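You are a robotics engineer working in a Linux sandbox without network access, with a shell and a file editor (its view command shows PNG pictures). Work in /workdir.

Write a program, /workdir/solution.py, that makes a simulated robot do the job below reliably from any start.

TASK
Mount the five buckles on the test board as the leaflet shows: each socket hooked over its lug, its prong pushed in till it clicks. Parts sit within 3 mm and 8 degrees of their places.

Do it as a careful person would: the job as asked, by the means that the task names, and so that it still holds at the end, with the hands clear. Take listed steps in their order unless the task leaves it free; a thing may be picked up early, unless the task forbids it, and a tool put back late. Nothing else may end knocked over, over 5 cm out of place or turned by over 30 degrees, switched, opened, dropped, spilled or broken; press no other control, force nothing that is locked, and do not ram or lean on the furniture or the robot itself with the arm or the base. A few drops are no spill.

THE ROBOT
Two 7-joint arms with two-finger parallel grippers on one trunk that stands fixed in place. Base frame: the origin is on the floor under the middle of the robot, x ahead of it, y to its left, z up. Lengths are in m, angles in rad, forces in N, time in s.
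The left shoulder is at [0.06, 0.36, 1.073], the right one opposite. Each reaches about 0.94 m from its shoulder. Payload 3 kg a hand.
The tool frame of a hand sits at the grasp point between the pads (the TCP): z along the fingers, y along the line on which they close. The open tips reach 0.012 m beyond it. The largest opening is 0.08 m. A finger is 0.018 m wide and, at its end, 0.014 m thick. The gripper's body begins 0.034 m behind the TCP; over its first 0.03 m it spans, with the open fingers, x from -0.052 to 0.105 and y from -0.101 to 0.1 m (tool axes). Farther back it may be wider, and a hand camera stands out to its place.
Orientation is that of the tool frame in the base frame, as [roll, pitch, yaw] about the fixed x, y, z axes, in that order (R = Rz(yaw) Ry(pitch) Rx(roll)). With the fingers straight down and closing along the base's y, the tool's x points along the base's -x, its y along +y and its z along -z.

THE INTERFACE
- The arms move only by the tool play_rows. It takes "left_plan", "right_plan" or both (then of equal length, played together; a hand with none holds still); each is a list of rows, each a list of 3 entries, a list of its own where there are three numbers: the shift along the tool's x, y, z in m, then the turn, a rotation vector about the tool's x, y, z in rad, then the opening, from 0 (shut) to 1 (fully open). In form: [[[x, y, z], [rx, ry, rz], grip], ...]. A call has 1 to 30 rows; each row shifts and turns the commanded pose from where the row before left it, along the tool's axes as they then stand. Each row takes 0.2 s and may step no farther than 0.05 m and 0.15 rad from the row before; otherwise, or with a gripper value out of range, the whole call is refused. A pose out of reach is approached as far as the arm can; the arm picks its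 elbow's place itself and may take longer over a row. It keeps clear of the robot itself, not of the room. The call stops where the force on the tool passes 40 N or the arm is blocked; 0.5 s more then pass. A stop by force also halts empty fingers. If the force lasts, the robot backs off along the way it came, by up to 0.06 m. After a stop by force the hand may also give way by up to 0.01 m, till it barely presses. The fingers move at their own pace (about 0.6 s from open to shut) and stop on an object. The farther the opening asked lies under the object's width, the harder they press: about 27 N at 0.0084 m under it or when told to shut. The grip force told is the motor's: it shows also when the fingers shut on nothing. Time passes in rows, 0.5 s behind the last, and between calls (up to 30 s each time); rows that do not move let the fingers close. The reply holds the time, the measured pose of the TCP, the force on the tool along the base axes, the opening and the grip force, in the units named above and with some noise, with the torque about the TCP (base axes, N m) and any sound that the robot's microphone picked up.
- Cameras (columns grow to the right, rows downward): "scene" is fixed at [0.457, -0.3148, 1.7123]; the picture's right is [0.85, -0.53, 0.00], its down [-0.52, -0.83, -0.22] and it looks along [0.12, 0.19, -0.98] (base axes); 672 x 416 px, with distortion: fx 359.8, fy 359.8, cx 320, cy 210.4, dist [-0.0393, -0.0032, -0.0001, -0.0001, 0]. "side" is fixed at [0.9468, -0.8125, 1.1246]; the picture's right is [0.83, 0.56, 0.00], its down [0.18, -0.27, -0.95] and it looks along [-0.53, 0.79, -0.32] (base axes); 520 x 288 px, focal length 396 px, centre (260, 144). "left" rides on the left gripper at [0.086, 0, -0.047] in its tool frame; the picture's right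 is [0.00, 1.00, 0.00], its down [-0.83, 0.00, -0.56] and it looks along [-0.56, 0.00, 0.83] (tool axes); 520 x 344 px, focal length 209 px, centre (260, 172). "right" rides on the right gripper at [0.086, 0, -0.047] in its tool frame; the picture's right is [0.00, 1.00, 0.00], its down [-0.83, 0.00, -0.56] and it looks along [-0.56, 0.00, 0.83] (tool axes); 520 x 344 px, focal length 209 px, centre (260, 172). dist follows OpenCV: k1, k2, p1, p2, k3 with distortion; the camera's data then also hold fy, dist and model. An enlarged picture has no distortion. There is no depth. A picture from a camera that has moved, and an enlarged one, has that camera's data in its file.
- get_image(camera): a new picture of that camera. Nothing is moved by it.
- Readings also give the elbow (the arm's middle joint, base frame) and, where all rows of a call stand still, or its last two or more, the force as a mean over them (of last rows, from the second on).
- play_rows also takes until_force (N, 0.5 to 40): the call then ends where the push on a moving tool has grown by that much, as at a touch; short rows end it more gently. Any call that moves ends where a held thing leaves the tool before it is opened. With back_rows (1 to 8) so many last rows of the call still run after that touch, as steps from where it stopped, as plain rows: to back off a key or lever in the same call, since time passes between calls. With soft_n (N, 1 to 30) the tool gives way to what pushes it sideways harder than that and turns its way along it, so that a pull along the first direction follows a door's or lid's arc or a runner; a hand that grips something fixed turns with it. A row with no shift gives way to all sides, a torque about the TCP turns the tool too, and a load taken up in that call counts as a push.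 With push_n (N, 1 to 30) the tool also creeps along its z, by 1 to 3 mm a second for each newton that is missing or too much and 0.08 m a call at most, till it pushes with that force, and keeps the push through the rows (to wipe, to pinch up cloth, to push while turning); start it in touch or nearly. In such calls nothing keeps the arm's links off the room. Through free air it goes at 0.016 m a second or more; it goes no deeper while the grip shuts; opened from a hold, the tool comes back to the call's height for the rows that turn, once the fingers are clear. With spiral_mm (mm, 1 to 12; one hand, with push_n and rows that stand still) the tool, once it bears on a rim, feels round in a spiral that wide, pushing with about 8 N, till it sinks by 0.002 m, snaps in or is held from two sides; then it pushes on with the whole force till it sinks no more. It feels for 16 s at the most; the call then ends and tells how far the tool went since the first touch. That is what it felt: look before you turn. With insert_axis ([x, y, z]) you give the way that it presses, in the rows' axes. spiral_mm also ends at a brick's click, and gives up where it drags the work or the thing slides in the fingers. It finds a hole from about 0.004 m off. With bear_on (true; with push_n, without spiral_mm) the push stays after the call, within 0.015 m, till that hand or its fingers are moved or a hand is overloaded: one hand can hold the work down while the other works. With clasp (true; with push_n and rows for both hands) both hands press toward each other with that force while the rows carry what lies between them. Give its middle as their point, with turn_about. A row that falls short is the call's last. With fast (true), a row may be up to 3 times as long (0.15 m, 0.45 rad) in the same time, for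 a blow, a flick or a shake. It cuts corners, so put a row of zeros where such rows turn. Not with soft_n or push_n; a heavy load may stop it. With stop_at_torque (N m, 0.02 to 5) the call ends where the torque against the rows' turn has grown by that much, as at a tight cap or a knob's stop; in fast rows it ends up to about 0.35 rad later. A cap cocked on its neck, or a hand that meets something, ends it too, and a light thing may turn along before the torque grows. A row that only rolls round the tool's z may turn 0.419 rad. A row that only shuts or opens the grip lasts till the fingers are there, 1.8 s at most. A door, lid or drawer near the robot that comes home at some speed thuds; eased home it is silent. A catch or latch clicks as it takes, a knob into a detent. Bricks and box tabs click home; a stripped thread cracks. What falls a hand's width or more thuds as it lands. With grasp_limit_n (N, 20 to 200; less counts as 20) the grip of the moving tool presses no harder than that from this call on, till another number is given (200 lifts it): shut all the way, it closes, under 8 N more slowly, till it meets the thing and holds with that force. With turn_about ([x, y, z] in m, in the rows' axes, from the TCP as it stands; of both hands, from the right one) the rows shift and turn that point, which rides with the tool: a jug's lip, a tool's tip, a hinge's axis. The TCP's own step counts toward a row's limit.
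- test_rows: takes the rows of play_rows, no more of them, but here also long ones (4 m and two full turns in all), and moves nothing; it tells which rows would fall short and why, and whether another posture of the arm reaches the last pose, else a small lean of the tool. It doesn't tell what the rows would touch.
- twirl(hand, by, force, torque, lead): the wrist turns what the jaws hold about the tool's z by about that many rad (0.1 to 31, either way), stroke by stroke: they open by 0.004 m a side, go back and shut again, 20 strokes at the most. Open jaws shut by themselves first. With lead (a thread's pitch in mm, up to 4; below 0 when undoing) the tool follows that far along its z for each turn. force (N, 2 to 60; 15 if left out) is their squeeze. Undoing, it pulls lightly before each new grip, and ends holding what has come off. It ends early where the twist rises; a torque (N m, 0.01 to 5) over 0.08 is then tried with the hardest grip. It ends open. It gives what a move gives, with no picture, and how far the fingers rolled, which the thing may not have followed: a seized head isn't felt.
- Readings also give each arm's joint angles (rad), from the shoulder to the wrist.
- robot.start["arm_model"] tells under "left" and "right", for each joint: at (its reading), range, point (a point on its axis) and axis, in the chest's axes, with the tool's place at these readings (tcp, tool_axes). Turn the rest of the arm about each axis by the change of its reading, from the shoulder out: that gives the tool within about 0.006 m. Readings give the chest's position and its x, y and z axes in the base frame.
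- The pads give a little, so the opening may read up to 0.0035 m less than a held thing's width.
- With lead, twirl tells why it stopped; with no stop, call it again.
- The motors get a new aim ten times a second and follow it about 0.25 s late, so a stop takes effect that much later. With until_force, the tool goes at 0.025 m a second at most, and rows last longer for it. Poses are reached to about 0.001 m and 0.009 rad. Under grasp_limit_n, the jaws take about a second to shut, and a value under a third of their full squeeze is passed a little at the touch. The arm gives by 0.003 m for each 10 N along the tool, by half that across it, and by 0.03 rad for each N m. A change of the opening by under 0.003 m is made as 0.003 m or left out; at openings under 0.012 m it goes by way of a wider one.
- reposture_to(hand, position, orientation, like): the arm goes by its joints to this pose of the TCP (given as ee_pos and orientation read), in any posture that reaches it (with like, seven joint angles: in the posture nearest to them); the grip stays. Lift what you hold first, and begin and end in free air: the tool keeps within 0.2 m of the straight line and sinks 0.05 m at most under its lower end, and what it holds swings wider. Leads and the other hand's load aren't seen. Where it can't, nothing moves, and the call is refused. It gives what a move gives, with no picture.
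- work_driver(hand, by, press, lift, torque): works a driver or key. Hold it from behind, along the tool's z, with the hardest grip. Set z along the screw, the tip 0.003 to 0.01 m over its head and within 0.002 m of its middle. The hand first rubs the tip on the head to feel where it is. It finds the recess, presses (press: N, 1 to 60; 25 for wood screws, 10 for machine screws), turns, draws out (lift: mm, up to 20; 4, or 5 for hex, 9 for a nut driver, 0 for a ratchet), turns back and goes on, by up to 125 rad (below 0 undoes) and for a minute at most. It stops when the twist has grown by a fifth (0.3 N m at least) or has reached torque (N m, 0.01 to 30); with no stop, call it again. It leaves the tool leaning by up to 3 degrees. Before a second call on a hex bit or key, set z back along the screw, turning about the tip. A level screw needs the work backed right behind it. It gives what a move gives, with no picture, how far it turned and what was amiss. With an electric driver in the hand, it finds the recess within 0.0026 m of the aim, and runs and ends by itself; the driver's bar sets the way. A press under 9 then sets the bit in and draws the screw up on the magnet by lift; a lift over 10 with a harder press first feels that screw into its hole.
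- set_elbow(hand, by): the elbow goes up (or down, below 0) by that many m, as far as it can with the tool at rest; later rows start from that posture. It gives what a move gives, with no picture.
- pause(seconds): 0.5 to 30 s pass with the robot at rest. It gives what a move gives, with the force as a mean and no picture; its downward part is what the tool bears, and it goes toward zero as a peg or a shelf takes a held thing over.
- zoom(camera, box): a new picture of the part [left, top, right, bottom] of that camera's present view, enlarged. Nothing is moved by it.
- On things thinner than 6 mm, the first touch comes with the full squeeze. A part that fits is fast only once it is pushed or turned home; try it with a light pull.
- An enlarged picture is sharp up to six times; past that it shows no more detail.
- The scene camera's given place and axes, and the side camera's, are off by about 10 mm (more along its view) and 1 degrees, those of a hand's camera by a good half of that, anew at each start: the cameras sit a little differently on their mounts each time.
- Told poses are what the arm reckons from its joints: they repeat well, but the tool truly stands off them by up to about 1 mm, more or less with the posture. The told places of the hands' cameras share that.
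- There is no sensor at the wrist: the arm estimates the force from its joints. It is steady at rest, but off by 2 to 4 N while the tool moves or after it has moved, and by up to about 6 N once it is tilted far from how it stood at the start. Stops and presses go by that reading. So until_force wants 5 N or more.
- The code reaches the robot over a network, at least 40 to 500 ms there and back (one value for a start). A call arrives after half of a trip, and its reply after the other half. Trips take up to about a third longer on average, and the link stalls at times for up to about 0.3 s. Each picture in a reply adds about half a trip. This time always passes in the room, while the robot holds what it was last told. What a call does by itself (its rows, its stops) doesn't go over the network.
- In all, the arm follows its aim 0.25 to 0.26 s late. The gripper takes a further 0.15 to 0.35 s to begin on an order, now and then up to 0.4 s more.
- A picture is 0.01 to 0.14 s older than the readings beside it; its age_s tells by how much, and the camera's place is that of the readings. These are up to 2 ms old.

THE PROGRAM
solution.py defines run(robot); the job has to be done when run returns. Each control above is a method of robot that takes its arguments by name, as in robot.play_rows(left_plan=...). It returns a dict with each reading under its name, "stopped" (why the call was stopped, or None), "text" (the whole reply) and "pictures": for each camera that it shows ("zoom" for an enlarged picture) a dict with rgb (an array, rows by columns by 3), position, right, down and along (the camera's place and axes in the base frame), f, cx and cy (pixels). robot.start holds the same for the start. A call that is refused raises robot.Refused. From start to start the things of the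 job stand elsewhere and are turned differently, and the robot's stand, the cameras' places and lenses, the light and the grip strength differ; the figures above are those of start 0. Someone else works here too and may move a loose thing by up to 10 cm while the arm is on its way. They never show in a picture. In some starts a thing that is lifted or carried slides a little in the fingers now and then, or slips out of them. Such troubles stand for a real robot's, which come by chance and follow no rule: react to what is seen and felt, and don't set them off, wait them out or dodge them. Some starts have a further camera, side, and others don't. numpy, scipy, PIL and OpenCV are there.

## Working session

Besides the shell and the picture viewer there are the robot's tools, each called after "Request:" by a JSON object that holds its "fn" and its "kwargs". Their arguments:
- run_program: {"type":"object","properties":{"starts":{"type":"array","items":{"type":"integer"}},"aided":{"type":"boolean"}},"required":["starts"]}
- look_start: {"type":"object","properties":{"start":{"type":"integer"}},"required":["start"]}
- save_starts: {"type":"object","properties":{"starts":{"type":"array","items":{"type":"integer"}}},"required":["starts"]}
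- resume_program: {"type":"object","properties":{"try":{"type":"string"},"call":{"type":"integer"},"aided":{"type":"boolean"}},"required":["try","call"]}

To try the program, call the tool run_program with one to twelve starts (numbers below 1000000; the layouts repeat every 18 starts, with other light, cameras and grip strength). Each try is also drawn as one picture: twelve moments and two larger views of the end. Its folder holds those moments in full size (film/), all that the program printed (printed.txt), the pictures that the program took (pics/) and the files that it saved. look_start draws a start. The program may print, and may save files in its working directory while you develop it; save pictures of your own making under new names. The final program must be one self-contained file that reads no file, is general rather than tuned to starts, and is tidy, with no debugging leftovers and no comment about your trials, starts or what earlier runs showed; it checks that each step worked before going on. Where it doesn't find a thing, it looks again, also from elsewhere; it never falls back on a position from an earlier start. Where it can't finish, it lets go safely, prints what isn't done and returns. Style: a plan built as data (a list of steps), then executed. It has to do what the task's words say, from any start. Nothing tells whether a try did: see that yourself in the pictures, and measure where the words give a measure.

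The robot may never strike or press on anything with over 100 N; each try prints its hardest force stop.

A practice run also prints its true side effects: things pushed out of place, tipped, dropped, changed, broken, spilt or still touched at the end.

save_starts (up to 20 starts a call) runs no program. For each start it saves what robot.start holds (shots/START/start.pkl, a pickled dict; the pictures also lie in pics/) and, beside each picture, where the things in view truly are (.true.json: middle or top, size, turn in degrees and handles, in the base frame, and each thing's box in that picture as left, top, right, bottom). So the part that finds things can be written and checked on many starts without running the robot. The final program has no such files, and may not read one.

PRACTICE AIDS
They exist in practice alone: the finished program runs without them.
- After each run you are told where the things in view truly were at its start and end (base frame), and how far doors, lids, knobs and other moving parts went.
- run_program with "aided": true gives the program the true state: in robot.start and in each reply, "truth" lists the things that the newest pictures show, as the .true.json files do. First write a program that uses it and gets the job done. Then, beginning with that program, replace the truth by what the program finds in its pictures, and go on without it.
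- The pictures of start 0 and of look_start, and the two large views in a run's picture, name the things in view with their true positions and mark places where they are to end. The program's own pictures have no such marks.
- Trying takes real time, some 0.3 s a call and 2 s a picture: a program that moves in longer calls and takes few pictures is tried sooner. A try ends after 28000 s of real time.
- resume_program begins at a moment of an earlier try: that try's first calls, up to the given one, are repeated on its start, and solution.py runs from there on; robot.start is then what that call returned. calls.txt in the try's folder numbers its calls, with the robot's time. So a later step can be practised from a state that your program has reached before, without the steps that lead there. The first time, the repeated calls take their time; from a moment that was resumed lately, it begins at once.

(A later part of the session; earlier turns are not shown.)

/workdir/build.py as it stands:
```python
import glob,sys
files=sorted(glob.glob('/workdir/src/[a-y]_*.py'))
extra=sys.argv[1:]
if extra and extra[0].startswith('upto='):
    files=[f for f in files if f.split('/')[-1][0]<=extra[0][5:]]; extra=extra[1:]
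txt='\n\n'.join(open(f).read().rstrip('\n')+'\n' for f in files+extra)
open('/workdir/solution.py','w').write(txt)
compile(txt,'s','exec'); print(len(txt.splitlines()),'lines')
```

Request:
{"fn": "run_program", "kwargs": {"starts": [5004,5005,5006,5007,5008,5009,5010,5011,5012]}}

```text
start 5004: the program ran to its end; ended at 1111 s after 627 calls; force stops 0; side effects: none; picture: runs/045_start5004/film.png
truly, at the start (base frame, m): buckle socket middle [0.389, -0.078, 0.726], turned -62.0 degrees; buckle socket middle [0.376, 0.024, 0.726], turned -51.0 degrees; buckle socket middle [0.486, 0.178, 0.726], turned -42.0 degrees; buckle socket middle [0.417, -0.171, 0.726], turned -62.0 degrees; buckle socket middle [0.413, 0.073, 0.727], turned -42.0 degrees; buckle prong middle [0.524, -0.265, 0.726], turned -64.0 degrees; buckle prong middle [0.485, -0.233, 0.726], turned -42.0 degrees; buckle prong middle [0.596, -0.322, 0.726], turned -35.0 degrees; buckle prong middle [0.775, -0.172, 0.726], turned -49.0 degrees; buckle prong middle [0.737, -0.243, 0.727], turned -57.0 degrees; light switch rocker middle [0.766, 0.271, 1.193], turned to 7.0 degrees (shut -7.0, open 7.0); leaflet middle [0.778, 0.075, 0.853], turned -37.0 degrees; bearing block middle [0.711, -0.428, 0.743], turned -39.0 degrees; bearing block middle [0.757, -0.382, 0.743], turned -31.0 degrees; bearing block middle [0.753, -0.47, 0.743], turned -54.0 degrees; test board middle [0.58, -0.078, 0.736], turned -45.0 degrees
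truly, at the end (base frame, m): buckle socket middle [0.52, 0.044, 0.742], turned -44.0 degrees; buckle socket middle [0.556, 0.005, 0.742], turned -45.0 degrees; buckle socket middle [0.595, -0.037, 0.742], turned -45.0 degrees; buckle socket middle [0.639, -0.083, 0.742], turned -44.0 degrees; buckle socket middle [0.687, -0.135, 0.743], turned -45.0 degrees; buckle prong middle [0.507, 0.03, 0.742], turned -44.0 degrees; buckle prong middle [0.543, -0.008, 0.742], turned -45.0 degrees; buckle prong middle [0.582, -0.05, 0.742], turned -45.0 degrees; buckle prong middle [0.626, -0.096, 0.742], turned -44.0 degrees; buckle prong middle [0.674, -0.148, 0.743], turned -45.0 degrees; light switch rocker middle [0.766, 0.271, 1.193], turned to 7.0 degrees (shut -7.0, open 7.0); door middle [0.334, 0.758, 0.999], turned to 0.0 degrees (shut 0.0, open 100.0)
truly, parts that move: light switch rocker turns from -7 (shut) to 7 (open) degrees: 7 at the start, 7 to 7 on the way, 7 at the end; door turns from 0 (shut) to 100 (open) degrees: 0 at the start, 0 to 0 on the way, 0 at the end
black socket, hook it over its lug: the right arm did not get through: stopped in row 15 (right hand): the held thing left the tool; the commanded pose is now the measured one
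black socket, lay it where the jaws have room: the black socket is not where it was
black socket, hook it over its lug: the black socket is not where it was
green prong, lay it before its socket: the jaws missed the green prong
yellow prong, lay it before its socket: something is in the way of the fingers at the yellow prong

start 5005: the program ran to its end; ended at 511 s after 344 calls; force stops 0; side effects: none; picture: runs/045_start5005/film.png
truly, at the start (base frame, m): buckle socket middle [0.372, 0.009, 0.726], turned -3.0 degrees; buckle socket middle [0.437, -0.066, 0.726], turned -56.0 degrees; buckle socket middle [0.593, 0.265, 0.726], turned -60.0 degrees; buckle socket middle [0.533, -0.086, 0.726], turned -63.0 degrees; buckle socket middle [0.446, 0.108, 0.727], turned -24.0 degrees; buckle prong middle [0.704, -0.227, 0.726], turned -78.0 degrees; buckle prong middle [0.569, -0.18, 0.726], turned -51.0 degrees; buckle prong middle [0.755, -0.275, 0.726], turned -29.0 degrees; buckle prong middle [0.855, -0.139, 0.726], turned -24.0 degrees; buckle prong middle [0.801, -0.209, 0.727], turned -63.0 degrees; door lever middle [0.609, 0.625, 1.021], turned to -0.0 degrees (shut 0.0, open 40.0); bearing block middle [0.781, -0.357, 0.743], turned -39.0 degrees; bearing block middle [0.827, -0.311, 0.743], turned -31.0 degrees; test board middle [0.651, -0.007, 0.736], turned -45.0 degrees; leaflet middle [0.854, 0.124, 0.853], turned -40.0 degrees; bearing block middle [0.824, -0.4, 0.743], turned -54.0 degrees
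truly, at the end (base frame, m): buckle socket middle [0.591, 0.114, 0.742], turned -45.0 degrees; buckle socket middle [0.626, 0.077, 0.742], turned -45.0 degrees; buckle socket middle [0.666, 0.035, 0.742], turned -45.0 degrees; buckle socket middle [0.709, -0.011, 0.742], turned -45.0 degrees; buckle socket middle [0.758, -0.064, 0.743], turned -45.0 degrees; buckle prong middle [0.578, 0.101, 0.742], turned -45.0 degrees; buckle prong middle [0.613, 0.064, 0.742], turned -45.0 degrees; buckle prong middle [0.653, 0.022, 0.742], turned -45.0 degrees; buckle prong middle [0.696, -0.025, 0.742], turned -45.0 degrees; buckle prong middle [0.745, -0.077, 0.743], turned -45.0 degrees; door lever middle [0.609, 0.625, 1.021], turned to -0.0 degrees (shut 0.0, open 40.0)
truly, parts that move: door lever turns from 0 (shut) to 40 (open) degrees: -0 at the start, -0 to -0 on the way, -0 at the end

start 5006: the program ran to its end; ended at 520 s after 361 calls; force stops 0; side effects: none; picture: runs/045_start5006/film.png
truly, at the start (base frame, m): buckle socket middle [0.284, -0.096, 0.726], turned -30.0 degrees; buckle socket middle [0.36, -0.178, 0.726], turned -62.0 degrees; buckle socket middle [0.477, 0.065, 0.726], turned -25.0 degrees; buckle socket middle [0.433, -0.243, 0.726], turned -75.0 degrees; buckle socket middle [0.423, -0.01, 0.727], turned -31.0 degrees; buckle prong middle [0.546, -0.364, 0.726], turned -54.0 degrees; buckle prong middle [0.525, -0.278, 0.726], turned -52.0 degrees; buckle prong middle [0.626, -0.396, 0.726], turned -6.0 degrees; buckle prong middle [0.812, -0.279, 0.726], turned -23.0 degrees; buckle prong middle [0.743, -0.331, 0.727], turned -61.0 degrees; light switch rocker middle [0.766, 0.2, 1.193], turned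 to 7.0 degrees (shut -7.0, open 7.0); leaflet middle [0.753, 0.045, 0.853], turned -49.0 degrees; bearing block middle [0.711, -0.499, 0.743], turned -39.0 degrees; bearing block middle [0.757, -0.453, 0.743], turned -31.0 degrees; door lever middle [0.538, 0.483, 1.021], turned to -0.0 degrees (shut 0.0, open 40.0); test board middle [0.58, -0.148, 0.736], turned -45.0 degrees
truly, at the end (base frame, m): buckle socket middle [0.52, -0.027, 0.742], turned -45.0 degrees; buckle socket middle [0.556, -0.065, 0.742], turned -45.0 degrees; buckle socket middle [0.595, -0.107, 0.742], turned -45.0 degrees; buckle socket middle [0.639, -0.153, 0.742], turned -45.0 degrees; buckle socket middle [0.687, -0.205, 0.743], turned -45.0 degrees; buckle prong middle [0.506, -0.04, 0.742], turned -45.0 degrees; buckle prong middle [0.543, -0.078, 0.742], turned -45.0 degrees; buckle prong middle [0.582, -0.12, 0.742], turned -45.0 degrees; buckle prong middle [0.625, -0.166, 0.742], turned -45.0 degrees; buckle prong middle [0.674, -0.218, 0.743], turned -45.0 degrees; door lever middle [0.538, 0.483, 1.021], turned to -0.0 degrees (shut 0.0, open 40.0); door middle [0.334, 0.687, 0.999], turned to 0.0 degrees (shut 0.0, open 100.0); light switch rocker middle [0.766, 0.2, 1.193], turned to 7.0 degrees (shut -7.0, open 7.0)
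truly, parts that move: light switch rocker turns from -7 (shut) to 7 (open) degrees: 7 at the start, 7 to 7 on the way, 7 at the end; door lever turns from 0 (shut) to 40 (open) degrees: -0 at the start, -0 to -0 on the way, -0 at the end; door turns from 0 (shut) to 100 (open) degrees: 0 at the start, 0 to 0 on the way, 0 at the end
red prong, lay it before its socket: the jaws missed the red prong

start 5007: the program ran to its end; ended at 492 s after 342 calls; force stops 0; side effects: none; picture: runs/045_start5007/film.png
truly, at the start (base frame, m): buckle socket middle [0.331, 0.019, 0.726], turned -48.0 degrees; buckle socket middle [0.442, -0.087, 0.726], turned -84.0 degrees; buckle socket middle [0.488, 0.145, 0.726], turned -53.0 degrees; buckle socket middle [0.483, -0.158, 0.726], turned -40.0 degrees; buckle socket middle [0.426, 0.058, 0.727], turned -40.0 degrees; buckle prong middle [0.57, -0.244, 0.726], turned -46.0 degrees; buckle prong middle [0.539, -0.211, 0.726], turned -46.0 degrees; buckle prong middle [0.688, -0.318, 0.726], turned -24.0 degrees; buckle prong middle [0.86, -0.122, 0.726], turned -72.0 degrees; buckle prong middle [0.776, -0.234, 0.727], turned -70.0 degrees; leaflet middle [0.744, 0.156, 0.853], turned -49.0 degrees; test board middle [0.615, -0.042, 0.736], turned -45.0 degrees; door lever middle [0.573, 0.589, 1.021], turned to -0.0 degrees (shut 0.0, open 40.0); bearing block middle [0.746, -0.392, 0.743], turned -39.0 degrees; bearing block middle [0.792, -0.346, 0.743], turned -31.0 degrees
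truly, at the end (base frame, m): buckle socket middle [0.556, 0.079, 0.742], turned -45.0 degrees; buckle socket middle [0.591, 0.041, 0.742], turned -45.0 degrees; buckle socket middle [0.63, -0.001, 0.742], turned -45.0 degrees; buckle socket middle [0.674, -0.047, 0.742], turned -45.0 degrees; buckle socket middle [0.722, -0.099, 0.743], turned -45.0 degrees; buckle prong middle [0.543, 0.066, 0.742], turned -45.0 degrees; buckle prong middle [0.578, 0.028, 0.742], turned -45.0 degrees; buckle prong middle [0.617, -0.014, 0.742], turned -45.0 degrees; buckle prong middle [0.661, -0.06, 0.742], turned -45.0 degrees; buckle prong middle [0.709, -0.112, 0.743], turned -45.0 degrees; door lever middle [0.573, 0.589, 1.021], turned to -0.0 degrees (shut 0.0, open 40.0)
truly, parts that move: door lever turns from 0 (shut) to 40 (open) degrees: -0 at the start, -0 to -0 on the way, -0 at the end

start 5008: the program ran to its end; ended at 513 s after 368 calls; force stops 0; side effects: none; picture: runs/045_start5008/film.png
truly, at the start (base frame, m): buckle socket middle [0.433, 0.064, 0.726], turned -36.0 degrees; buckle socket middle [0.443, -0.034, 0.726], turned -52.0 degrees; buckle socket middle [0.527, 0.208, 0.726], turned -36.0 degrees; buckle socket middle [0.521, -0.07, 0.726], turned -30.0 degrees; buckle socket middle [0.474, 0.143, 0.727], turned -19.0 degrees; buckle prong middle [0.638, -0.246, 0.726], turned -64.0 degrees; buckle prong middle [0.557, -0.134, 0.726], turned -31.0 degrees; buckle prong middle [0.743, -0.237, 0.726], turned -8.0 degrees; buckle prong middle [0.866, -0.093, 0.726], turned -62.0 degrees; buckle prong middle [0.812, -0.165, 0.727], turned -36.0 degrees; light switch rocker middle [0.837, 0.342, 1.193],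 turned to 7.0 degrees (shut -7.0, open 7.0); door lever middle [0.609, 0.625, 1.021], turned to -0.0 degrees (shut 0.0, open 40.0); leaflet middle [0.814, 0.204, 0.853], turned -44.0 degrees
truly, at the end (base frame, m): buckle socket middle [0.591, 0.115, 0.742], turned -45.0 degrees; buckle socket middle [0.627, 0.076, 0.742], turned -45.0 degrees; buckle socket middle [0.666, 0.035, 0.742], turned -45.0 degrees; buckle socket middle [0.709, -0.012, 0.742], turned -45.0 degrees; buckle socket middle [0.758, -0.064, 0.743], turned -45.0 degrees; buckle prong middle [0.578, 0.101, 0.742], turned -45.0 degrees; buckle prong middle [0.614, 0.063, 0.742], turned -45.0 degrees; buckle prong middle [0.653, 0.021, 0.742], turned -45.0 degrees; buckle prong middle [0.696, -0.025, 0.742], turned -45.0 degrees; buckle prong middle [0.745, -0.077, 0.743], turned -45.0 degrees; door lever middle [0.609, 0.625, 1.021], turned to -0.0 degrees (shut 0.0, open 40.0)
truly, parts that move: light switch rocker turns from -7 (shut) to 7 (open) degrees: 7 at the start, 7 to 7 on the way, 7 at the end; door lever turns from 0 (shut) to 40 (open) degrees: -0 at the start, -0 to -0 on the way, -0 at the end
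blue prong, lay it before its socket: the blue prong is not where it was

start 5009: the program ran to its end; ended at 734 s after 402 calls; force stops 0; side effects: none; picture: runs/045_start5009/film.png
truly, at the start (base frame, m): buckle socket middle [0.404, -0.094, 0.726], turned -10.0 degrees; buckle socket middle [0.365, -0.056, 0.726], turned -61.0 degrees; buckle socket middle [0.489, 0.116, 0.726], turned -35.0 degrees; buckle socket middle [0.479, -0.154, 0.726], turned -59.0 degrees; buckle socket middle [0.394, 0.056, 0.727], turned -24.0 degrees; buckle prong middle [0.516, -0.274, 0.726], turned -44.0 degrees; buckle prong middle [0.491, -0.23, 0.726], turned -63.0 degrees; buckle prong middle [0.664, -0.326, 0.726], turned 7.0 degrees; buckle prong middle [0.832, -0.195, 0.726], turned -43.0 degrees; buckle prong middle [0.716, -0.243, 0.727], turned -43.0 degrees; leaflet middle [0.743, 0.088, 0.853], turned -44.0 degrees; bearing block middle [0.711, -0.428, 0.743], turned -39.0 degrees; bearing block middle [0.757, -0.382, 0.743], turned -31.0 degrees; bearing block middle [0.753, -0.47, 0.743], turned -54.0 degrees; bearing block middle [0.799, -0.424, 0.743], turned -49.0 degrees; test board middle [0.58, -0.078, 0.736], turned -45.0 degrees
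truly, at the end (base frame, m): buckle socket middle [0.519, 0.044, 0.742], turned -45.0 degrees; buckle socket middle [0.555, 0.006, 0.742], turned -45.0 degrees; buckle socket middle [0.595, -0.036, 0.742], turned -45.0 degrees; buckle socket middle [0.638, -0.083, 0.742], turned -45.0 degrees; buckle socket middle [0.686, -0.135, 0.743], turned -45.0 degrees; buckle prong middle [0.506, 0.031, 0.742], turned -45.0 degrees; buckle prong middle [0.542, -0.007, 0.742], turned -45.0 degrees; buckle prong middle [0.582, -0.049, 0.742], turned -45.0 degrees; buckle prong middle [0.625, -0.096, 0.742], turned -45.0 degrees; buckle prong middle [0.673, -0.148, 0.743], turned -45.0 degrees; door lever middle [0.538, 0.554, 1.021], turned to -0.0 degrees (shut 0.0, open 40.0); door middle [0.334, 0.758, 0.999], turned to 0.0 degrees (shut 0.0, open 100.0)
truly, parts that move: door lever turns from 0 (shut) to 40 (open) degrees: -0 at the start, -0 to -0 on the way, -0 at the end; door turns from 0 (shut) to 100 (open) degrees: 0 at the start, 0 to 0 on the way, 0 at the end
yellow socket, lay it where the jaws have room: the jaws missed the yellow socket
blue prong, lay it before its socket: the right arm did not get through: stopped in row 5 (right hand): the held thing left the tool; the commanded pose is now the measured one

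start 5010: the program ran to its end; ended at 464 s after 339 calls; force stops 0; side effects: none; picture: runs/045_start5010/film.png
truly, at the start (base frame, m): buckle socket middle [0.308, -0.125, 0.726], turned -51.0 degrees; buckle socket middle [0.385, -0.164, 0.726], turned -65.0 degrees; buckle socket middle [0.491, 0.04, 0.726], turned -59.0 degrees; buckle socket middle [0.437, -0.242, 0.726], turned -67.0 degrees; buckle socket middle [0.411, 0.002, 0.727], turned -75.0 degrees; buckle prong middle [0.532, -0.343, 0.726], turned -34.0 degrees; buckle prong middle [0.51, -0.278, 0.726], turned -36.0 degrees; buckle prong middle [0.608, -0.384, 0.726], turned -34.0 degrees; buckle prong middle [0.768, -0.257, 0.726], turned -40.0 degrees; buckle prong middle [0.713, -0.34, 0.727], turned -41.0 degrees; light switch rocker middle [0.766, 0.2, 1.193], turned to 7.0 degrees (shut -7.0, open 7.0); leaflet middle [0.749, 0.05, 0.853], turned -41.0 degrees; bearing block middle [0.711, -0.499, 0.743], turned -39.0 degrees; door lever middle [0.538, 0.483, 1.021], turned to -0.0 degrees (shut 0.0, open 40.0); bearing block middle [0.757, -0.453, 0.743], turned -31.0 degrees; bearing block middle [0.753, -0.541, 0.743], turned -54.0 degrees
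truly, at the end (base frame, m): buckle socket middle [0.52, -0.026, 0.742], turned -45.0 degrees; buckle socket middle [0.556, -0.065, 0.742], turned -45.0 degrees; buckle socket middle [0.595, -0.106, 0.742], turned -45.0 degrees; buckle socket middle [0.638, -0.153, 0.742], turned -45.0 degrees; buckle socket middle [0.687, -0.205, 0.743], turned -45.0 degrees; buckle prong middle [0.506, -0.04, 0.742], turned -45.0 degrees; buckle prong middle [0.542, -0.078, 0.742], turned -45.0 degrees; buckle prong middle [0.582, -0.12, 0.742], turned -45.0 degrees; buckle prong middle [0.625, -0.166, 0.742], turned -45.0 degrees; buckle prong middle [0.674, -0.218, 0.743], turned -45.0 degrees; door lever middle [0.538, 0.483, 1.021], turned to -0.0 degrees (shut 0.0, open 40.0); door middle [0.334, 0.687, 0.999], turned to 0.0 degrees (shut 0.0, open 100.0); light switch rocker middle [0.766, 0.2, 1.193], turned to 7.0 degrees (shut -7.0, open 7.0)
truly, parts that move: light switch rocker turns from -7 (shut) to 7 (open) degrees: 7 at the start, 7 to 7 on the way, 7 at the end; door lever turns from 0 (shut) to 40 (open) degrees: -0 at the start, -0 to -0 on the way, -0 at the end; door turns from 0 (shut) to 100 (open) degrees: 0 at the start, 0 to 0 on the way, 0 at the end

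start 5011: the program ran to its end; ended at 520 s after 360 calls; force stops 1, the hardest at 40 N; side effects: none; picture: runs/045_start5011/film.png
truly, at the start (base frame, m): buckle socket middle [0.362, 0.038, 0.726], turned -18.0 degrees; buckle socket middle [0.411, -0.083, 0.726], turned -77.0 degrees; buckle socket middle [0.493, 0.173, 0.726], turned -32.0 degrees; buckle socket middle [0.483, -0.152, 0.726], turned -56.0 degrees; buckle socket middle [0.442, 0.118, 0.727], turned -42.0 degrees; buckle prong middle [0.595, -0.226, 0.726], turned -77.0 degrees; buckle prong middle [0.547, -0.18, 0.726], turned -29.0 degrees; buckle prong middle [0.634, -0.301, 0.726], turned -55.0 degrees; buckle prong middle [0.831, -0.214, 0.726], turned -25.0 degrees; buckle prong middle [0.759, -0.256, 0.727], turned -52.0 degrees; leaflet middle [0.744, 0.148, 0.853], turned -41.0 degrees; test board middle [0.615, -0.042, 0.736], turned -45.0 degrees; door lever middle [0.573, 0.589, 1.021], turned to -0.0 degrees (shut 0.0, open 40.0); bearing block middle [0.746, -0.392, 0.743], turned -39.0 degrees; bearing block middle [0.792, -0.346, 0.743], turned -31.0 degrees; tumbler barrel middle [0.873, -0.308, 0.769], turned 135.0 degrees
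truly, at the end (base frame, m): buckle socket middle [0.555, 0.08, 0.742], turned -45.0 degrees; buckle socket middle [0.591, 0.041, 0.742], turned -45.0 degrees; buckle socket middle [0.631, 0.0, 0.742], turned -45.0 degrees; buckle socket middle [0.674, -0.047, 0.742], turned -45.0 degrees; buckle socket middle [0.722, -0.099, 0.743], turned -45.0 degrees; buckle prong middle [0.542, 0.067, 0.742], turned -45.0 degrees; buckle prong middle [0.578, 0.028, 0.742], turned -45.0 degrees; buckle prong middle [0.617, -0.014, 0.742], turned -45.0 degrees; buckle prong middle [0.661, -0.06, 0.742], turned -45.0 degrees; buckle prong middle [0.709, -0.112, 0.743], turned -45.0 degrees; door lever middle [0.573, 0.589, 1.021], turned to -0.0 degrees (shut 0.0, open 40.0)
truly, parts that move: door lever turns from 0 (shut) to 40 (open) degrees: -0 at the start, -0 to -0 on the way, -0 at the end
blue socket, hook it over its lug: the blue socket did not come up

start 5012: the program ran to its end; ended at 507 s after 329 calls; force stops 0; side effects: none; picture: runs/045_start5012/film.png
truly, at the start (base frame, m): buckle socket middle [0.329, -0.008, 0.726], turned -14.0 degrees; buckle socket middle [0.418, -0.087, 0.726], turned -53.0 degrees; buckle socket middle [0.483, 0.161, 0.726], turned -22.0 degrees; buckle socket middle [0.416, -0.171, 0.726], turned -57.0 degrees; buckle socket middle [0.408, 0.062, 0.727], turned -60.0 degrees; buckle prong middle [0.611, -0.314, 0.726], turned -57.0 degrees; buckle prong middle [0.507, -0.202, 0.726], turned -23.0 degrees; buckle prong middle [0.672, -0.346, 0.726], turned -45.0 degrees; buckle prong middle [0.825, -0.205, 0.726], turned -30.0 degrees; buckle prong middle [0.757, -0.283, 0.727], turned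 -63.0 degrees; light switch rocker middle [0.766, 0.271, 1.193], turned to 7.0 degrees (shut -7.0, open 7.0); leaflet middle [0.75, 0.114, 0.853], turned -41.0 degrees; bearing block middle [0.711, -0.428, 0.743], turned -39.0 degrees; bearing block middle [0.757, -0.382, 0.743], turned -31.0 degrees; test board middle [0.58, -0.078, 0.736], turned -45.0 degrees; tumbler barrel middle [0.838, -0.343, 0.769], turned 135.0 degrees
truly, at the end (base frame, m): buckle socket middle [0.52, 0.044, 0.742], turned -45.0 degrees; buckle socket middle [0.556, 0.006, 0.742], turned -46.0 degrees; buckle socket middle [0.595, -0.036, 0.742], turned -45.0 degrees; buckle socket middle [0.638, -0.082, 0.742], turned -45.0 degrees; buckle socket middle [0.687, -0.134, 0.743], turned -45.0 degrees; buckle prong middle [0.507, 0.03, 0.742], turned -45.0 degrees; buckle prong middle [0.542, -0.007, 0.742], turned -46.0 degrees; buckle prong middle [0.582, -0.049, 0.742], turned -45.0 degrees; buckle prong middle [0.625, -0.095, 0.742], turned -45.0 degrees; buckle prong middle [0.674, -0.147, 0.743], turned -45.0 degrees; door lever middle [0.538, 0.554, 1.021], turned to -0.0 degrees (shut 0.0, open 40.0); light switch rocker middle [0.766, 0.271, 1.193], turned to 7.0 degrees (shut -7.0, open 7.0); door middle [0.334, 0.758, 0.999], turned to 0.0 degrees (shut 0.0, open 100.0)
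truly, parts that move: light switch rocker turns from -7 (shut) to 7 (open) degrees: 7 at the start, 7 to 7 on the way, 7 at the end; door lever turns from 0 (shut) to 40 (open) degrees: -0 at the start, -0 to -0 on the way, -0 at the end; door turns from 0 (shut) to 100 (open) degrees: 0 at the start, 0 to 0 on the way, 0 at the end
```

```bash
cd /workdir && cmp solution.py final_v6.py && ls runs/045_start5004 runs/045_start5004/pics | head -30; ls runs/045_start5004/pics | wc -l; head -5 runs/045_start5011/calls.txt | cut -c1-250; grep -n -i -E 'stop|force' runs/045_start5011/calls.txt | grep -v until_force | cut -c1-250 | head
```

```text
runs/045_start5004:
calls.txt
film
film.png
pics
printed.txt
solution.py

runs/045_start5004/pics:
000_left.json
000_left.png
000_right.json
000_right.png
000_scene.json
000_scene.png
000_side.json
000_side.png
004_zoom.json
004_zoom.png
010_right.json
010_right.png
014_right.json
014_right.png
018_right.json
018_right.png
022_right.json
022_right.png
026_right.json
026_right.png
030_right.json
426
1 3.4 s play_rows
2 7.0 s play_rows
3 8.1 s play_rows
4 9.1 s play_rows
5 13.5 s play_rows
```

View /workdir/runs/045_start5004/film.png

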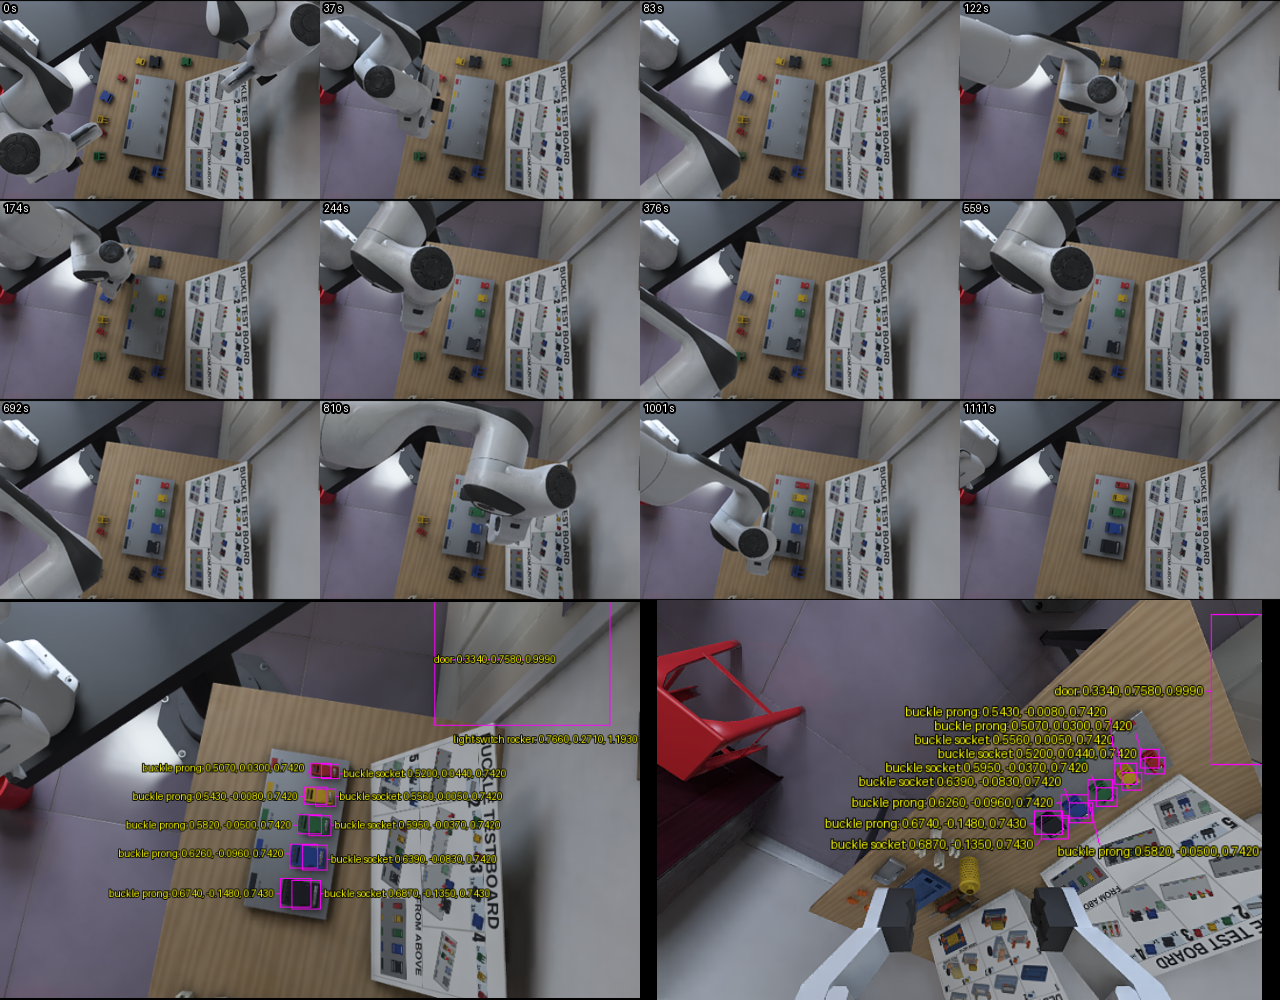

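```bash
cd /workdir && python3 build.py x/debug.py
```

```text
1799 lines
```

Request:
{"fn": "run_program", "kwargs": {"starts": [5004,5011]}}

```text
start 5004: the program ran to its end; ended at 1045 s after 564 calls; force stops 0; side effects: none; picture: runs/046_start5004/film.png
truly, at the start (base frame, m): buckle socket middle [0.389, -0.078, 0.726], turned -62.0 degrees; buckle socket middle [0.376, 0.024, 0.726], turned -51.0 degrees; buckle socket middle [0.486, 0.178, 0.726], turned -42.0 degrees; buckle socket middle [0.417, -0.171, 0.726], turned -62.0 degrees; buckle socket middle [0.413, 0.073, 0.727], turned -42.0 degrees; buckle prong middle [0.524, -0.265, 0.726], turned -64.0 degrees; buckle prong middle [0.485, -0.233, 0.726], turned -42.0 degrees; buckle prong middle [0.596, -0.322, 0.726], turned -35.0 degrees; buckle prong middle [0.775, -0.172, 0.726], turned -49.0 degrees; buckle prong middle [0.737, -0.243, 0.727], turned -57.0 degrees; light switch rocker middle [0.766, 0.271, 1.193], turned to 7.0 degrees (shut -7.0, open 7.0); leaflet middle [0.778, 0.075, 0.853], turned -37.0 degrees; bearing block middle [0.711, -0.428, 0.743], turned -39.0 degrees; bearing block middle [0.757, -0.382, 0.743], turned -31.0 degrees; bearing block middle [0.753, -0.47, 0.743], turned -54.0 degrees; test board middle [0.58, -0.078, 0.736], turned -45.0 degrees
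truly, at the end (base frame, m): buckle socket middle [0.52, 0.043, 0.742], turned -45.0 degrees; buckle socket middle [0.556, 0.006, 0.742], turned -45.0 degrees; buckle socket middle [0.595, -0.037, 0.742], turned -44.0 degrees; buckle socket middle [0.638, -0.083, 0.742], turned -45.0 degrees; buckle socket middle [0.687, -0.135, 0.743], turned -45.0 degrees; buckle prong middle [0.507, 0.03, 0.742], turned -45.0 degrees; buckle prong middle [0.542, -0.007, 0.742], turned -45.0 degrees; buckle prong middle [0.582, -0.05, 0.742], turned -44.0 degrees; buckle prong middle [0.625, -0.096, 0.742], turned -45.0 degrees; buckle prong middle [0.674, -0.148, 0.743], turned -45.0 degrees; light switch rocker middle [0.766, 0.271, 1.193], turned to 7.0 degrees (shut -7.0, open 7.0); door middle [0.334, 0.758, 0.999], turned to 0.0 degrees (shut 0.0, open 100.0)
truly, parts that move: light switch rocker turns from -7 (shut) to 7 (open) degrees: 7 at the start, 7 to 7 on the way, 7 at the end; door turns from 0 (shut) to 100 (open) degrees: 0 at the start, 0 to 0 on the way, 0 at the end

start 5011: the program ran to its end; ended at 476 s after 325 calls; force stops 0; side effects: none; picture: runs/046_start5011/film.png
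truly, at the start (base frame, m): buckle socket middle [0.362, 0.038, 0.726], turned -18.0 degrees; buckle socket middle [0.411, -0.083, 0.726], turned -77.0 degrees; buckle socket middle [0.493, 0.173, 0.726], turned -32.0 degrees; buckle socket middle [0.483, -0.152, 0.726], turned -56.0 degrees; buckle socket middle [0.442, 0.118, 0.727], turned -42.0 degrees; buckle prong middle [0.595, -0.226, 0.726], turned -77.0 degrees; buckle prong middle [0.547, -0.18, 0.726], turned -29.0 degrees; buckle prong middle [0.634, -0.301, 0.726], turned -55.0 degrees; buckle prong middle [0.831, -0.214, 0.726], turned -25.0 degrees; buckle prong middle [0.759, -0.256, 0.727], turned -52.0 degrees; leaflet middle [0.744, 0.148, 0.853], turned -41.0 degrees; test board middle [0.615, -0.042, 0.736], turned -45.0 degrees; door lever middle [0.573, 0.589, 1.021], turned to -0.0 degrees (shut 0.0, open 40.0); bearing block middle [0.746, -0.392, 0.743], turned -39.0 degrees; bearing block middle [0.792, -0.346, 0.743], turned -31.0 degrees; tumbler barrel middle [0.873, -0.308, 0.769], turned 135.0 degrees
truly, at the end (base frame, m): buckle socket middle [0.555, 0.08, 0.742], turned -46.0 degrees; buckle socket middle [0.591, 0.041, 0.742], turned -45.0 degrees; buckle socket middle [0.63, 0.0, 0.742], turned -45.0 degrees; buckle socket middle [0.674, -0.047, 0.742], turned -45.0 degrees; buckle socket middle [0.722, -0.099, 0.743], turned -45.0 degrees; buckle prong middle [0.542, 0.067, 0.742], turned -46.0 degrees; buckle prong middle [0.578, 0.028, 0.742], turned -45.0 degrees; buckle prong middle [0.617, -0.013, 0.742], turned -45.0 degrees; buckle prong middle [0.661, -0.061, 0.742], turned -45.0 degrees; buckle prong middle [0.709, -0.112, 0.743], turned -45.0 degrees;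 door lever middle [0.573, 0.589, 1.021], turned to -0.0 degrees (shut 0.0, open 40.0)
truly, parts that move: door lever turns from 0 (shut) to 40 (open) degrees: -0 at the start, -0 to -0 on the way, -0 at the end
```

```bash
cd /workdir && cp final_v6.py solution.py && python3 summ.py 046 | cut -c1-190
```

```text
046_start5004 t 1044.3  grip 27.7 minsup 0.59 snaps [17, 23, 16, 22, 18] lower 0.1 1.6 -0.3 1.3 0.2 17.1 0.2 -0.6 0.8 0.5 0.8
       92.8 #52   lying green socket moved [0.2, 0.1, -0.0, -0.0, -0.0, 0.2] at [-244.4, 99.8, -16.0, -0.0, -0.0, 3.4] 0.59 ov 16
       92.8 #52 PRINT green socket, hook it over its lug: the green socket is not where it was
      151.2 #86   lying green socket moved [0.6, 0.7, -0.0, -0.0, 0.0, 0.6] at [-244.0, 100.2, -16.0, -0.0, -0.0, 3.7] 0.65 ov 32
      186.5 #104   lying yellow socket moved [-1.8, 3.6, 0.0, 0.0, -0.0, 0.1] at [-219.4, -85.4, -16.0, 0.0, -0.0, -5.9] 0.92 ov 35
      274.6 #153   lying black socket moved [-0.3, 4.4, -0.0, 0.0, -0.0, 0.3] at [-223.8, -30.9, -16.0, -0.0, -0.0, 2.8] 0.81 ov 44
      309.3 #171   lying black socket moved [0.3, -0.6, -0.0, 0.0, -0.0, -0.1] at [116.3, 10.9, -0.0, 0.0, -0.0, -0.1] 0.67 ov 47
      368.8 #203    STOP stopped in row 4 (right hand): the held thing left the tool; the commanded pose is now the measured one
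      368.8 #203 PRINT green prong, lay it before its socket: the right arm did not get through: stopped in row 4 (right hand): the held thing left the too
      611.9 #325   lying yellow prong moved [-4.3, 0.1, -0.0, -0.0, 0.0, 0.1] at [38.5, -176.0, -16.0, -0.0, 0.0, 3.3] 0.88 ov 103
      623.8 #330 PRINT yellow prong, lay it before its socket: something is in the way of the fingers at the yellow prong
      671.7 #357   lying yellow prong moved [-4.1, 1.1, -0.0, 0.0, -0.0, -0.1] at [38.8, -174.8, -16.0, -0.0, -0.0, 3.1] 0.90 ov 109
      683.5 #362 PRINT yellow prong, lay it before its socket: something is in the way of the fingers at the yellow prong
046_start5011 t  475.6  grip 30.2 minsup 0.72 snaps [14, 19, 23, 20, 17] lower -0.5 1.8 -0.2 14.2 1.4 -0.1 1.0 0.0 1.0 0.4 1.1
```

```bash
cd /workdir && grep -v ' Q ' runs/046_start5004/log.txt | grep -vE 'route|UNWIND' | awk '{t=$1+0} t<160 || (t>360 && t<760)' | grep -vE 'press|anyhow' | cut -c1-165; grep anyhow runs/046_start5004/log.txt | head -16 | cut -c1-130
```

```text
   0.0 #0 STEP ('green socket', 'lay it where the jaws have room', 0)
   0.0 #0 SURVEY
  38.5 #20 cal support 0.9
  38.5 #20 cal right [578.9, -79.6, 735.2, 0.0, 0.0, -44.2] fix [-5.9, -3.0, -3.3, 0.1, -0.3, 0.0] frame [0.0, 0.0, 0.0, 0.0, 0.0, 0.0]
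  82.1 #48 survey missing []
  82.1 #48 STEP ('green socket', 'hook it over its lug', 0)
  82.1 #48   GRIP green socket ('right', 'hold', [0.0, 25.9, 17.6, 18.0, 0.0, 0.0], 'jaws 42', 'slack 151', False) 0.0s
  92.8 #52   lying green socket moved [0.2, 0.1, -0.0, -0.0, -0.0, 0.2] at [-244.4, 99.8, -16.0, -0.0, -0.0, 3.4] 0.59 ov 16
  92.8 #52 PRINT green socket, hook it over its lug: the green socket is not where it was
  96.4 #54 STEP ('green socket', 'lay it where the jaws have room', 1)
  96.4 #54 SURVEY
 140.6 #82 survey missing []
 140.6 #82 STEP ('green socket', 'hook it over its lug', 1)
 140.6 #82   GRIP green socket ('right', 'hold', [0.0, 25.9, 17.6, 18.0, 0.0, 0.0], 'jaws 42', 'slack 151', False) 0.0s
 151.2 #86   lying green socket moved [0.6, 0.7, -0.0, -0.0, 0.0, 0.6] at [-244.0, 100.2, -16.0, -0.0, -0.0, 3.7] 0.65 ov 32
 156.4 #88    lower left 0.1 off [1.3 0.4] F [-0.9 -1.1  1.3] False
 156.4 #89 gripforce 27.7 0.1
 158.3 #89    jaws 0.0 -> 32.8
 363.3 #200    lower left 0.1 off [0.3 0.4] F [-1.5 -1.   0. ] False
 365.3 #201    jaws 0.0 -> 32.6
 368.8 #203    STOP stopped in row 4 (right hand): the held thing left the tool; the commanded pose is now the measured one
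 368.8 #203 PRINT green prong, lay it before its socket: the right arm did not get through: stopped in row 4 (right hand): the held thing left the tool; the commande
 372.2 #205 STEP ('green prong', 'lay it before its socket', 1)
 372.2 #205 SURVEY
 440.6 #250 survey missing []
 440.6 #250 STEP ('green prong', 'get it to lie flat', 0)
 464.8 #253    lower left 0.5 off [-0.1 -0.5] F [-1.7 -1.7  1.6] False
 466.5 #254    jaws 0.0 -> 32.4
 482.0 #258    lower left 11.4 off [0.3 0.1] F [-1.4 -1.1  2.4] True
 484.0 #259    jaws 45.9 -> 45.9
 486.1 #260 STEP ('green prong', 'lay it before its socket', 2)
 486.1 #260 SURVEY
 532.3 #285 survey missing []
 532.3 #285 STEP ('green prong', 'lay it before its socket', 3)
 532.3 #285   GRIP green prong ('right', 'hold', [0.0, -13.0, 15.5, 0.0, 0.0, 0.0], 'jaws 42', 'slack 235', False) 0.0s
 544.6 #289   lying green prong moved [1.9, -1.1, 0.0, 0.0, -0.0, 0.2] at [-21.2, -38.0, 0.0, 0.0, -0.0, -179.7] 0.85 ov 98
 549.4 #291    lower left -0.2 off [ 0.9 -0.2] F [-0.4 -0.6  0.4] False
 551.4 #292    jaws 0.0 -> 32.6
 561.3 #296   held green prong [-0.4, -1.7, 0.1, 0.0, -0.1, 0.1] 0.86 ov 99
 566.3 #298    lower left -0.6 off [ 0.2 -0.3] F [ 0.1 -1.6  0.3] False
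 568.9 #299    lower left 1.3 off [0.1 0.2] F [-0.9 -0.4  1. ] False
 570.8 #300    jaws 41.6 -> 41.6
 574.2 #303   lying green prong moved [0.5, -0.2, -0.0, -0.0, -0.0, 0.1] at [-18.0, -27.6, -0.0, -0.0, -0.0, 0.1] 0.88 ov 100
 574.2 #303 STEP ('green prong', 'push it in till it clicks', 0)
 574.2 #303   GRIP green prong ('right', 'hold', [0.0, -13.0, 15.5, 0.0, 0.0, 0.0], 'jaws 42', 'slack 248', False) 0.0s
 578.3 #306   lying green prong moved [0.2, -0.2, -0.0, -0.0, 0.0, 0.0] at [-17.9, -27.8, -0.0, -0.0, 0.0, 0.1] 0.87 ov 101
 582.9 #308    lower left 0.7 off [-0.2 -0.5] F [-0.3 -2.   0.9] False
 584.8 #309    jaws 0.0 -> 32.6
 594.7 #314    HEARD snap
 601.5 #319    jaws 41.6 -> 41.6
 605.4 #322   lying buckle moved [-0.2, 0.0, -0.0, -0.0, -0.0, 0.9] at [-18.7, 21.4, -0.0, -0.0, -0.0, 0.9] 0.81 ov 102
 605.4 #322 STEP ('yellow prong', 'lay it before its socket', 0)
 605.4 #322   GRIP yellow prong ('right', 'hold', [0.0, -0.8, 15.5, 0.0, 0.0, -90.0], 'jaws 54', 'slack 160', False) 0.0s
 611.9 #325   lying yellow prong moved [-4.3, 0.1, -0.0, -0.0, 0.0, 0.1] at [38.5, -176.0, -16.0, -0.0, 0.0, 3.3] 0.88 ov 103
 611.9 #325   GRIP yellow prong ('right', 'hold', [0.0, -13.0, 15.5, 0.0, 0.0, 0.0], 'jaws 37', 'slack 148', False) 0.0s
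 619.0 #328   lying yellow prong moved [0.8, 0.3, -0.0, -0.0, -0.0, -0.2] at [39.2, -175.6, -16.0, -0.0, 0.0, 3.2] 0.92 ov 104
 623.8 #330    lower left 7.4 off [0.3 0.3] F [-0.4 -0.9  2.6] True
 623.8 #330 PRINT yellow prong, lay it before its socket: something is in the way of the fingers at the yellow prong
 628.3 #332 STEP ('yellow prong', 'lay it before its socket', 1)
 628.3 #332 SURVEY
 663.3 #354 survey missing []
 663.3 #354 STEP ('yellow prong', 'lay it before its socket', 2)
 663.3 #354   GRIP yellow prong ('right', 'hold', [0.0, -0.8, 15.5, 0.0, 0.0, 90.0], 'jaws 54', 'slack 160', False) 0.0s
 671.7 #357   lying yellow prong moved [-4.1, 1.1, -0.0, 0.0, -0.0, -0.1] at [38.8, -174.8, -16.0, -0.0, -0.0, 3.1] 0.90 ov 109
 671.7 #357   GRIP yellow prong ('right', 'hold', [0.0, -13.0, 15.5, 0.0, 0.0, 0.0], 'jaws 33', 'slack 149', False) 0.0s
 678.8 #360   lying yellow prong moved [0.4, -0.5, -0.0, -0.0, -0.0, 0.1] at [39.2, -175.3, -16.0, -0.0, -0.0, 3.2] 0.93 ov 110
 683.5 #362    lower left 7.5 off [0.8 0.2] F [-0.1  0.   2. ] True
 683.5 #362 PRINT yellow prong, lay it before its socket: something is in the way of the fingers at the yellow prong
 687.9 #364 STEP ('yellow prong', 'get it to lie flat', 0)
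 687.9 #364 SURVEY
 722.9 #386 survey missing []
 722.9 #386 STEP ('yellow prong', 'get it to lie flat', 1)
 735.0 #389    lower left 0.2 off [-0.   0.2] F [-0.5 -2.7  0. ] False
 737.5 #390    jaws 0.0 -> 43.9
 748.5 #394    lower left -0.2 off [ 0.3 -0. ] F [-1.1 -0.3 -0.4] False
 750.4 #395    jaws 57.9 -> 58.0
 752.6 #396 STEP ('yellow prong', 'lay it before its socket', 3)
 752.6 #396 SURVEY
  44.1 #24   anyhow red socket [95.7, -160.8, -16.0, -0.0, 0.0, 161.3] 0.54 ov 1
  44.1 #24   anyhow red prong [92.8, -169.5, -16.0, -0.0, -0.0, -18.7] 0.87 ov 2
  44.1 #25   anyhow red socket [-140.1, -149.7, -16.0, 0.0, -0.0, -16.7] 0.87 ov 3
  44.1 #26   anyhow yellow socket [42.7, -154.6, -16.0, 0.0, 0.0, -179.4] 0.38 ov 4
  44.1 #26   anyhow yellow prong [42.6, -175.5, -16.0, -0.0, -0.0, 3.2] 0.87 ov 5
  44.1 #27   anyhow yellow socket [-217.8, -89.3, -16.0, 0.0, -0.0, -6.0] 0.88 ov 6
  44.1 #28   anyhow green socket [185.8, -172.5, -16.0, -0.0, 0.0, 10.1] 0.47 ov 7
  44.1 #28   anyhow green prong [183.7, -161.6, -16.0, -0.0, -0.0, 10.5] 0.90 ov 8
  44.1 #29   anyhow blue socket [-55.5, -201.4, -16.0, 0.0, -0.0, -16.7] 0.80 ov 9
  44.1 #29   anyhow blue prong [-51.3, -187.4, -16.0, 0.0, -0.0, -17.0] 0.19 ov 10
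  44.1 #30   anyhow blue prong [204.5, 68.4, -16.0, 0.0, -0.0, -4.1] 0.97 ov 11
  44.1 #31   anyhow black socket [234.9, 24.7, -16.0, -0.0, 0.0, 167.5] 0.38 ov 12
  44.1 #31   anyhow black prong [226.9, -11.6, -16.0, -0.0, -0.0, -12.3] 0.78 ov 13
  44.1 #32   anyhow black socket [-223.2, -35.5, -16.0, -0.0, -0.0, 2.5] 0.67 ov 14
  61.0 #36   anyhow green socket [-244.6, 99.7, -16.0, -0.0, -0.0, 3.2] 0.90 ov 15
 103.2 #58   anyhow red socket [95.6, -160.8, -16.0, -0.0, 0.0, 161.7] 0.53 ov 17
```

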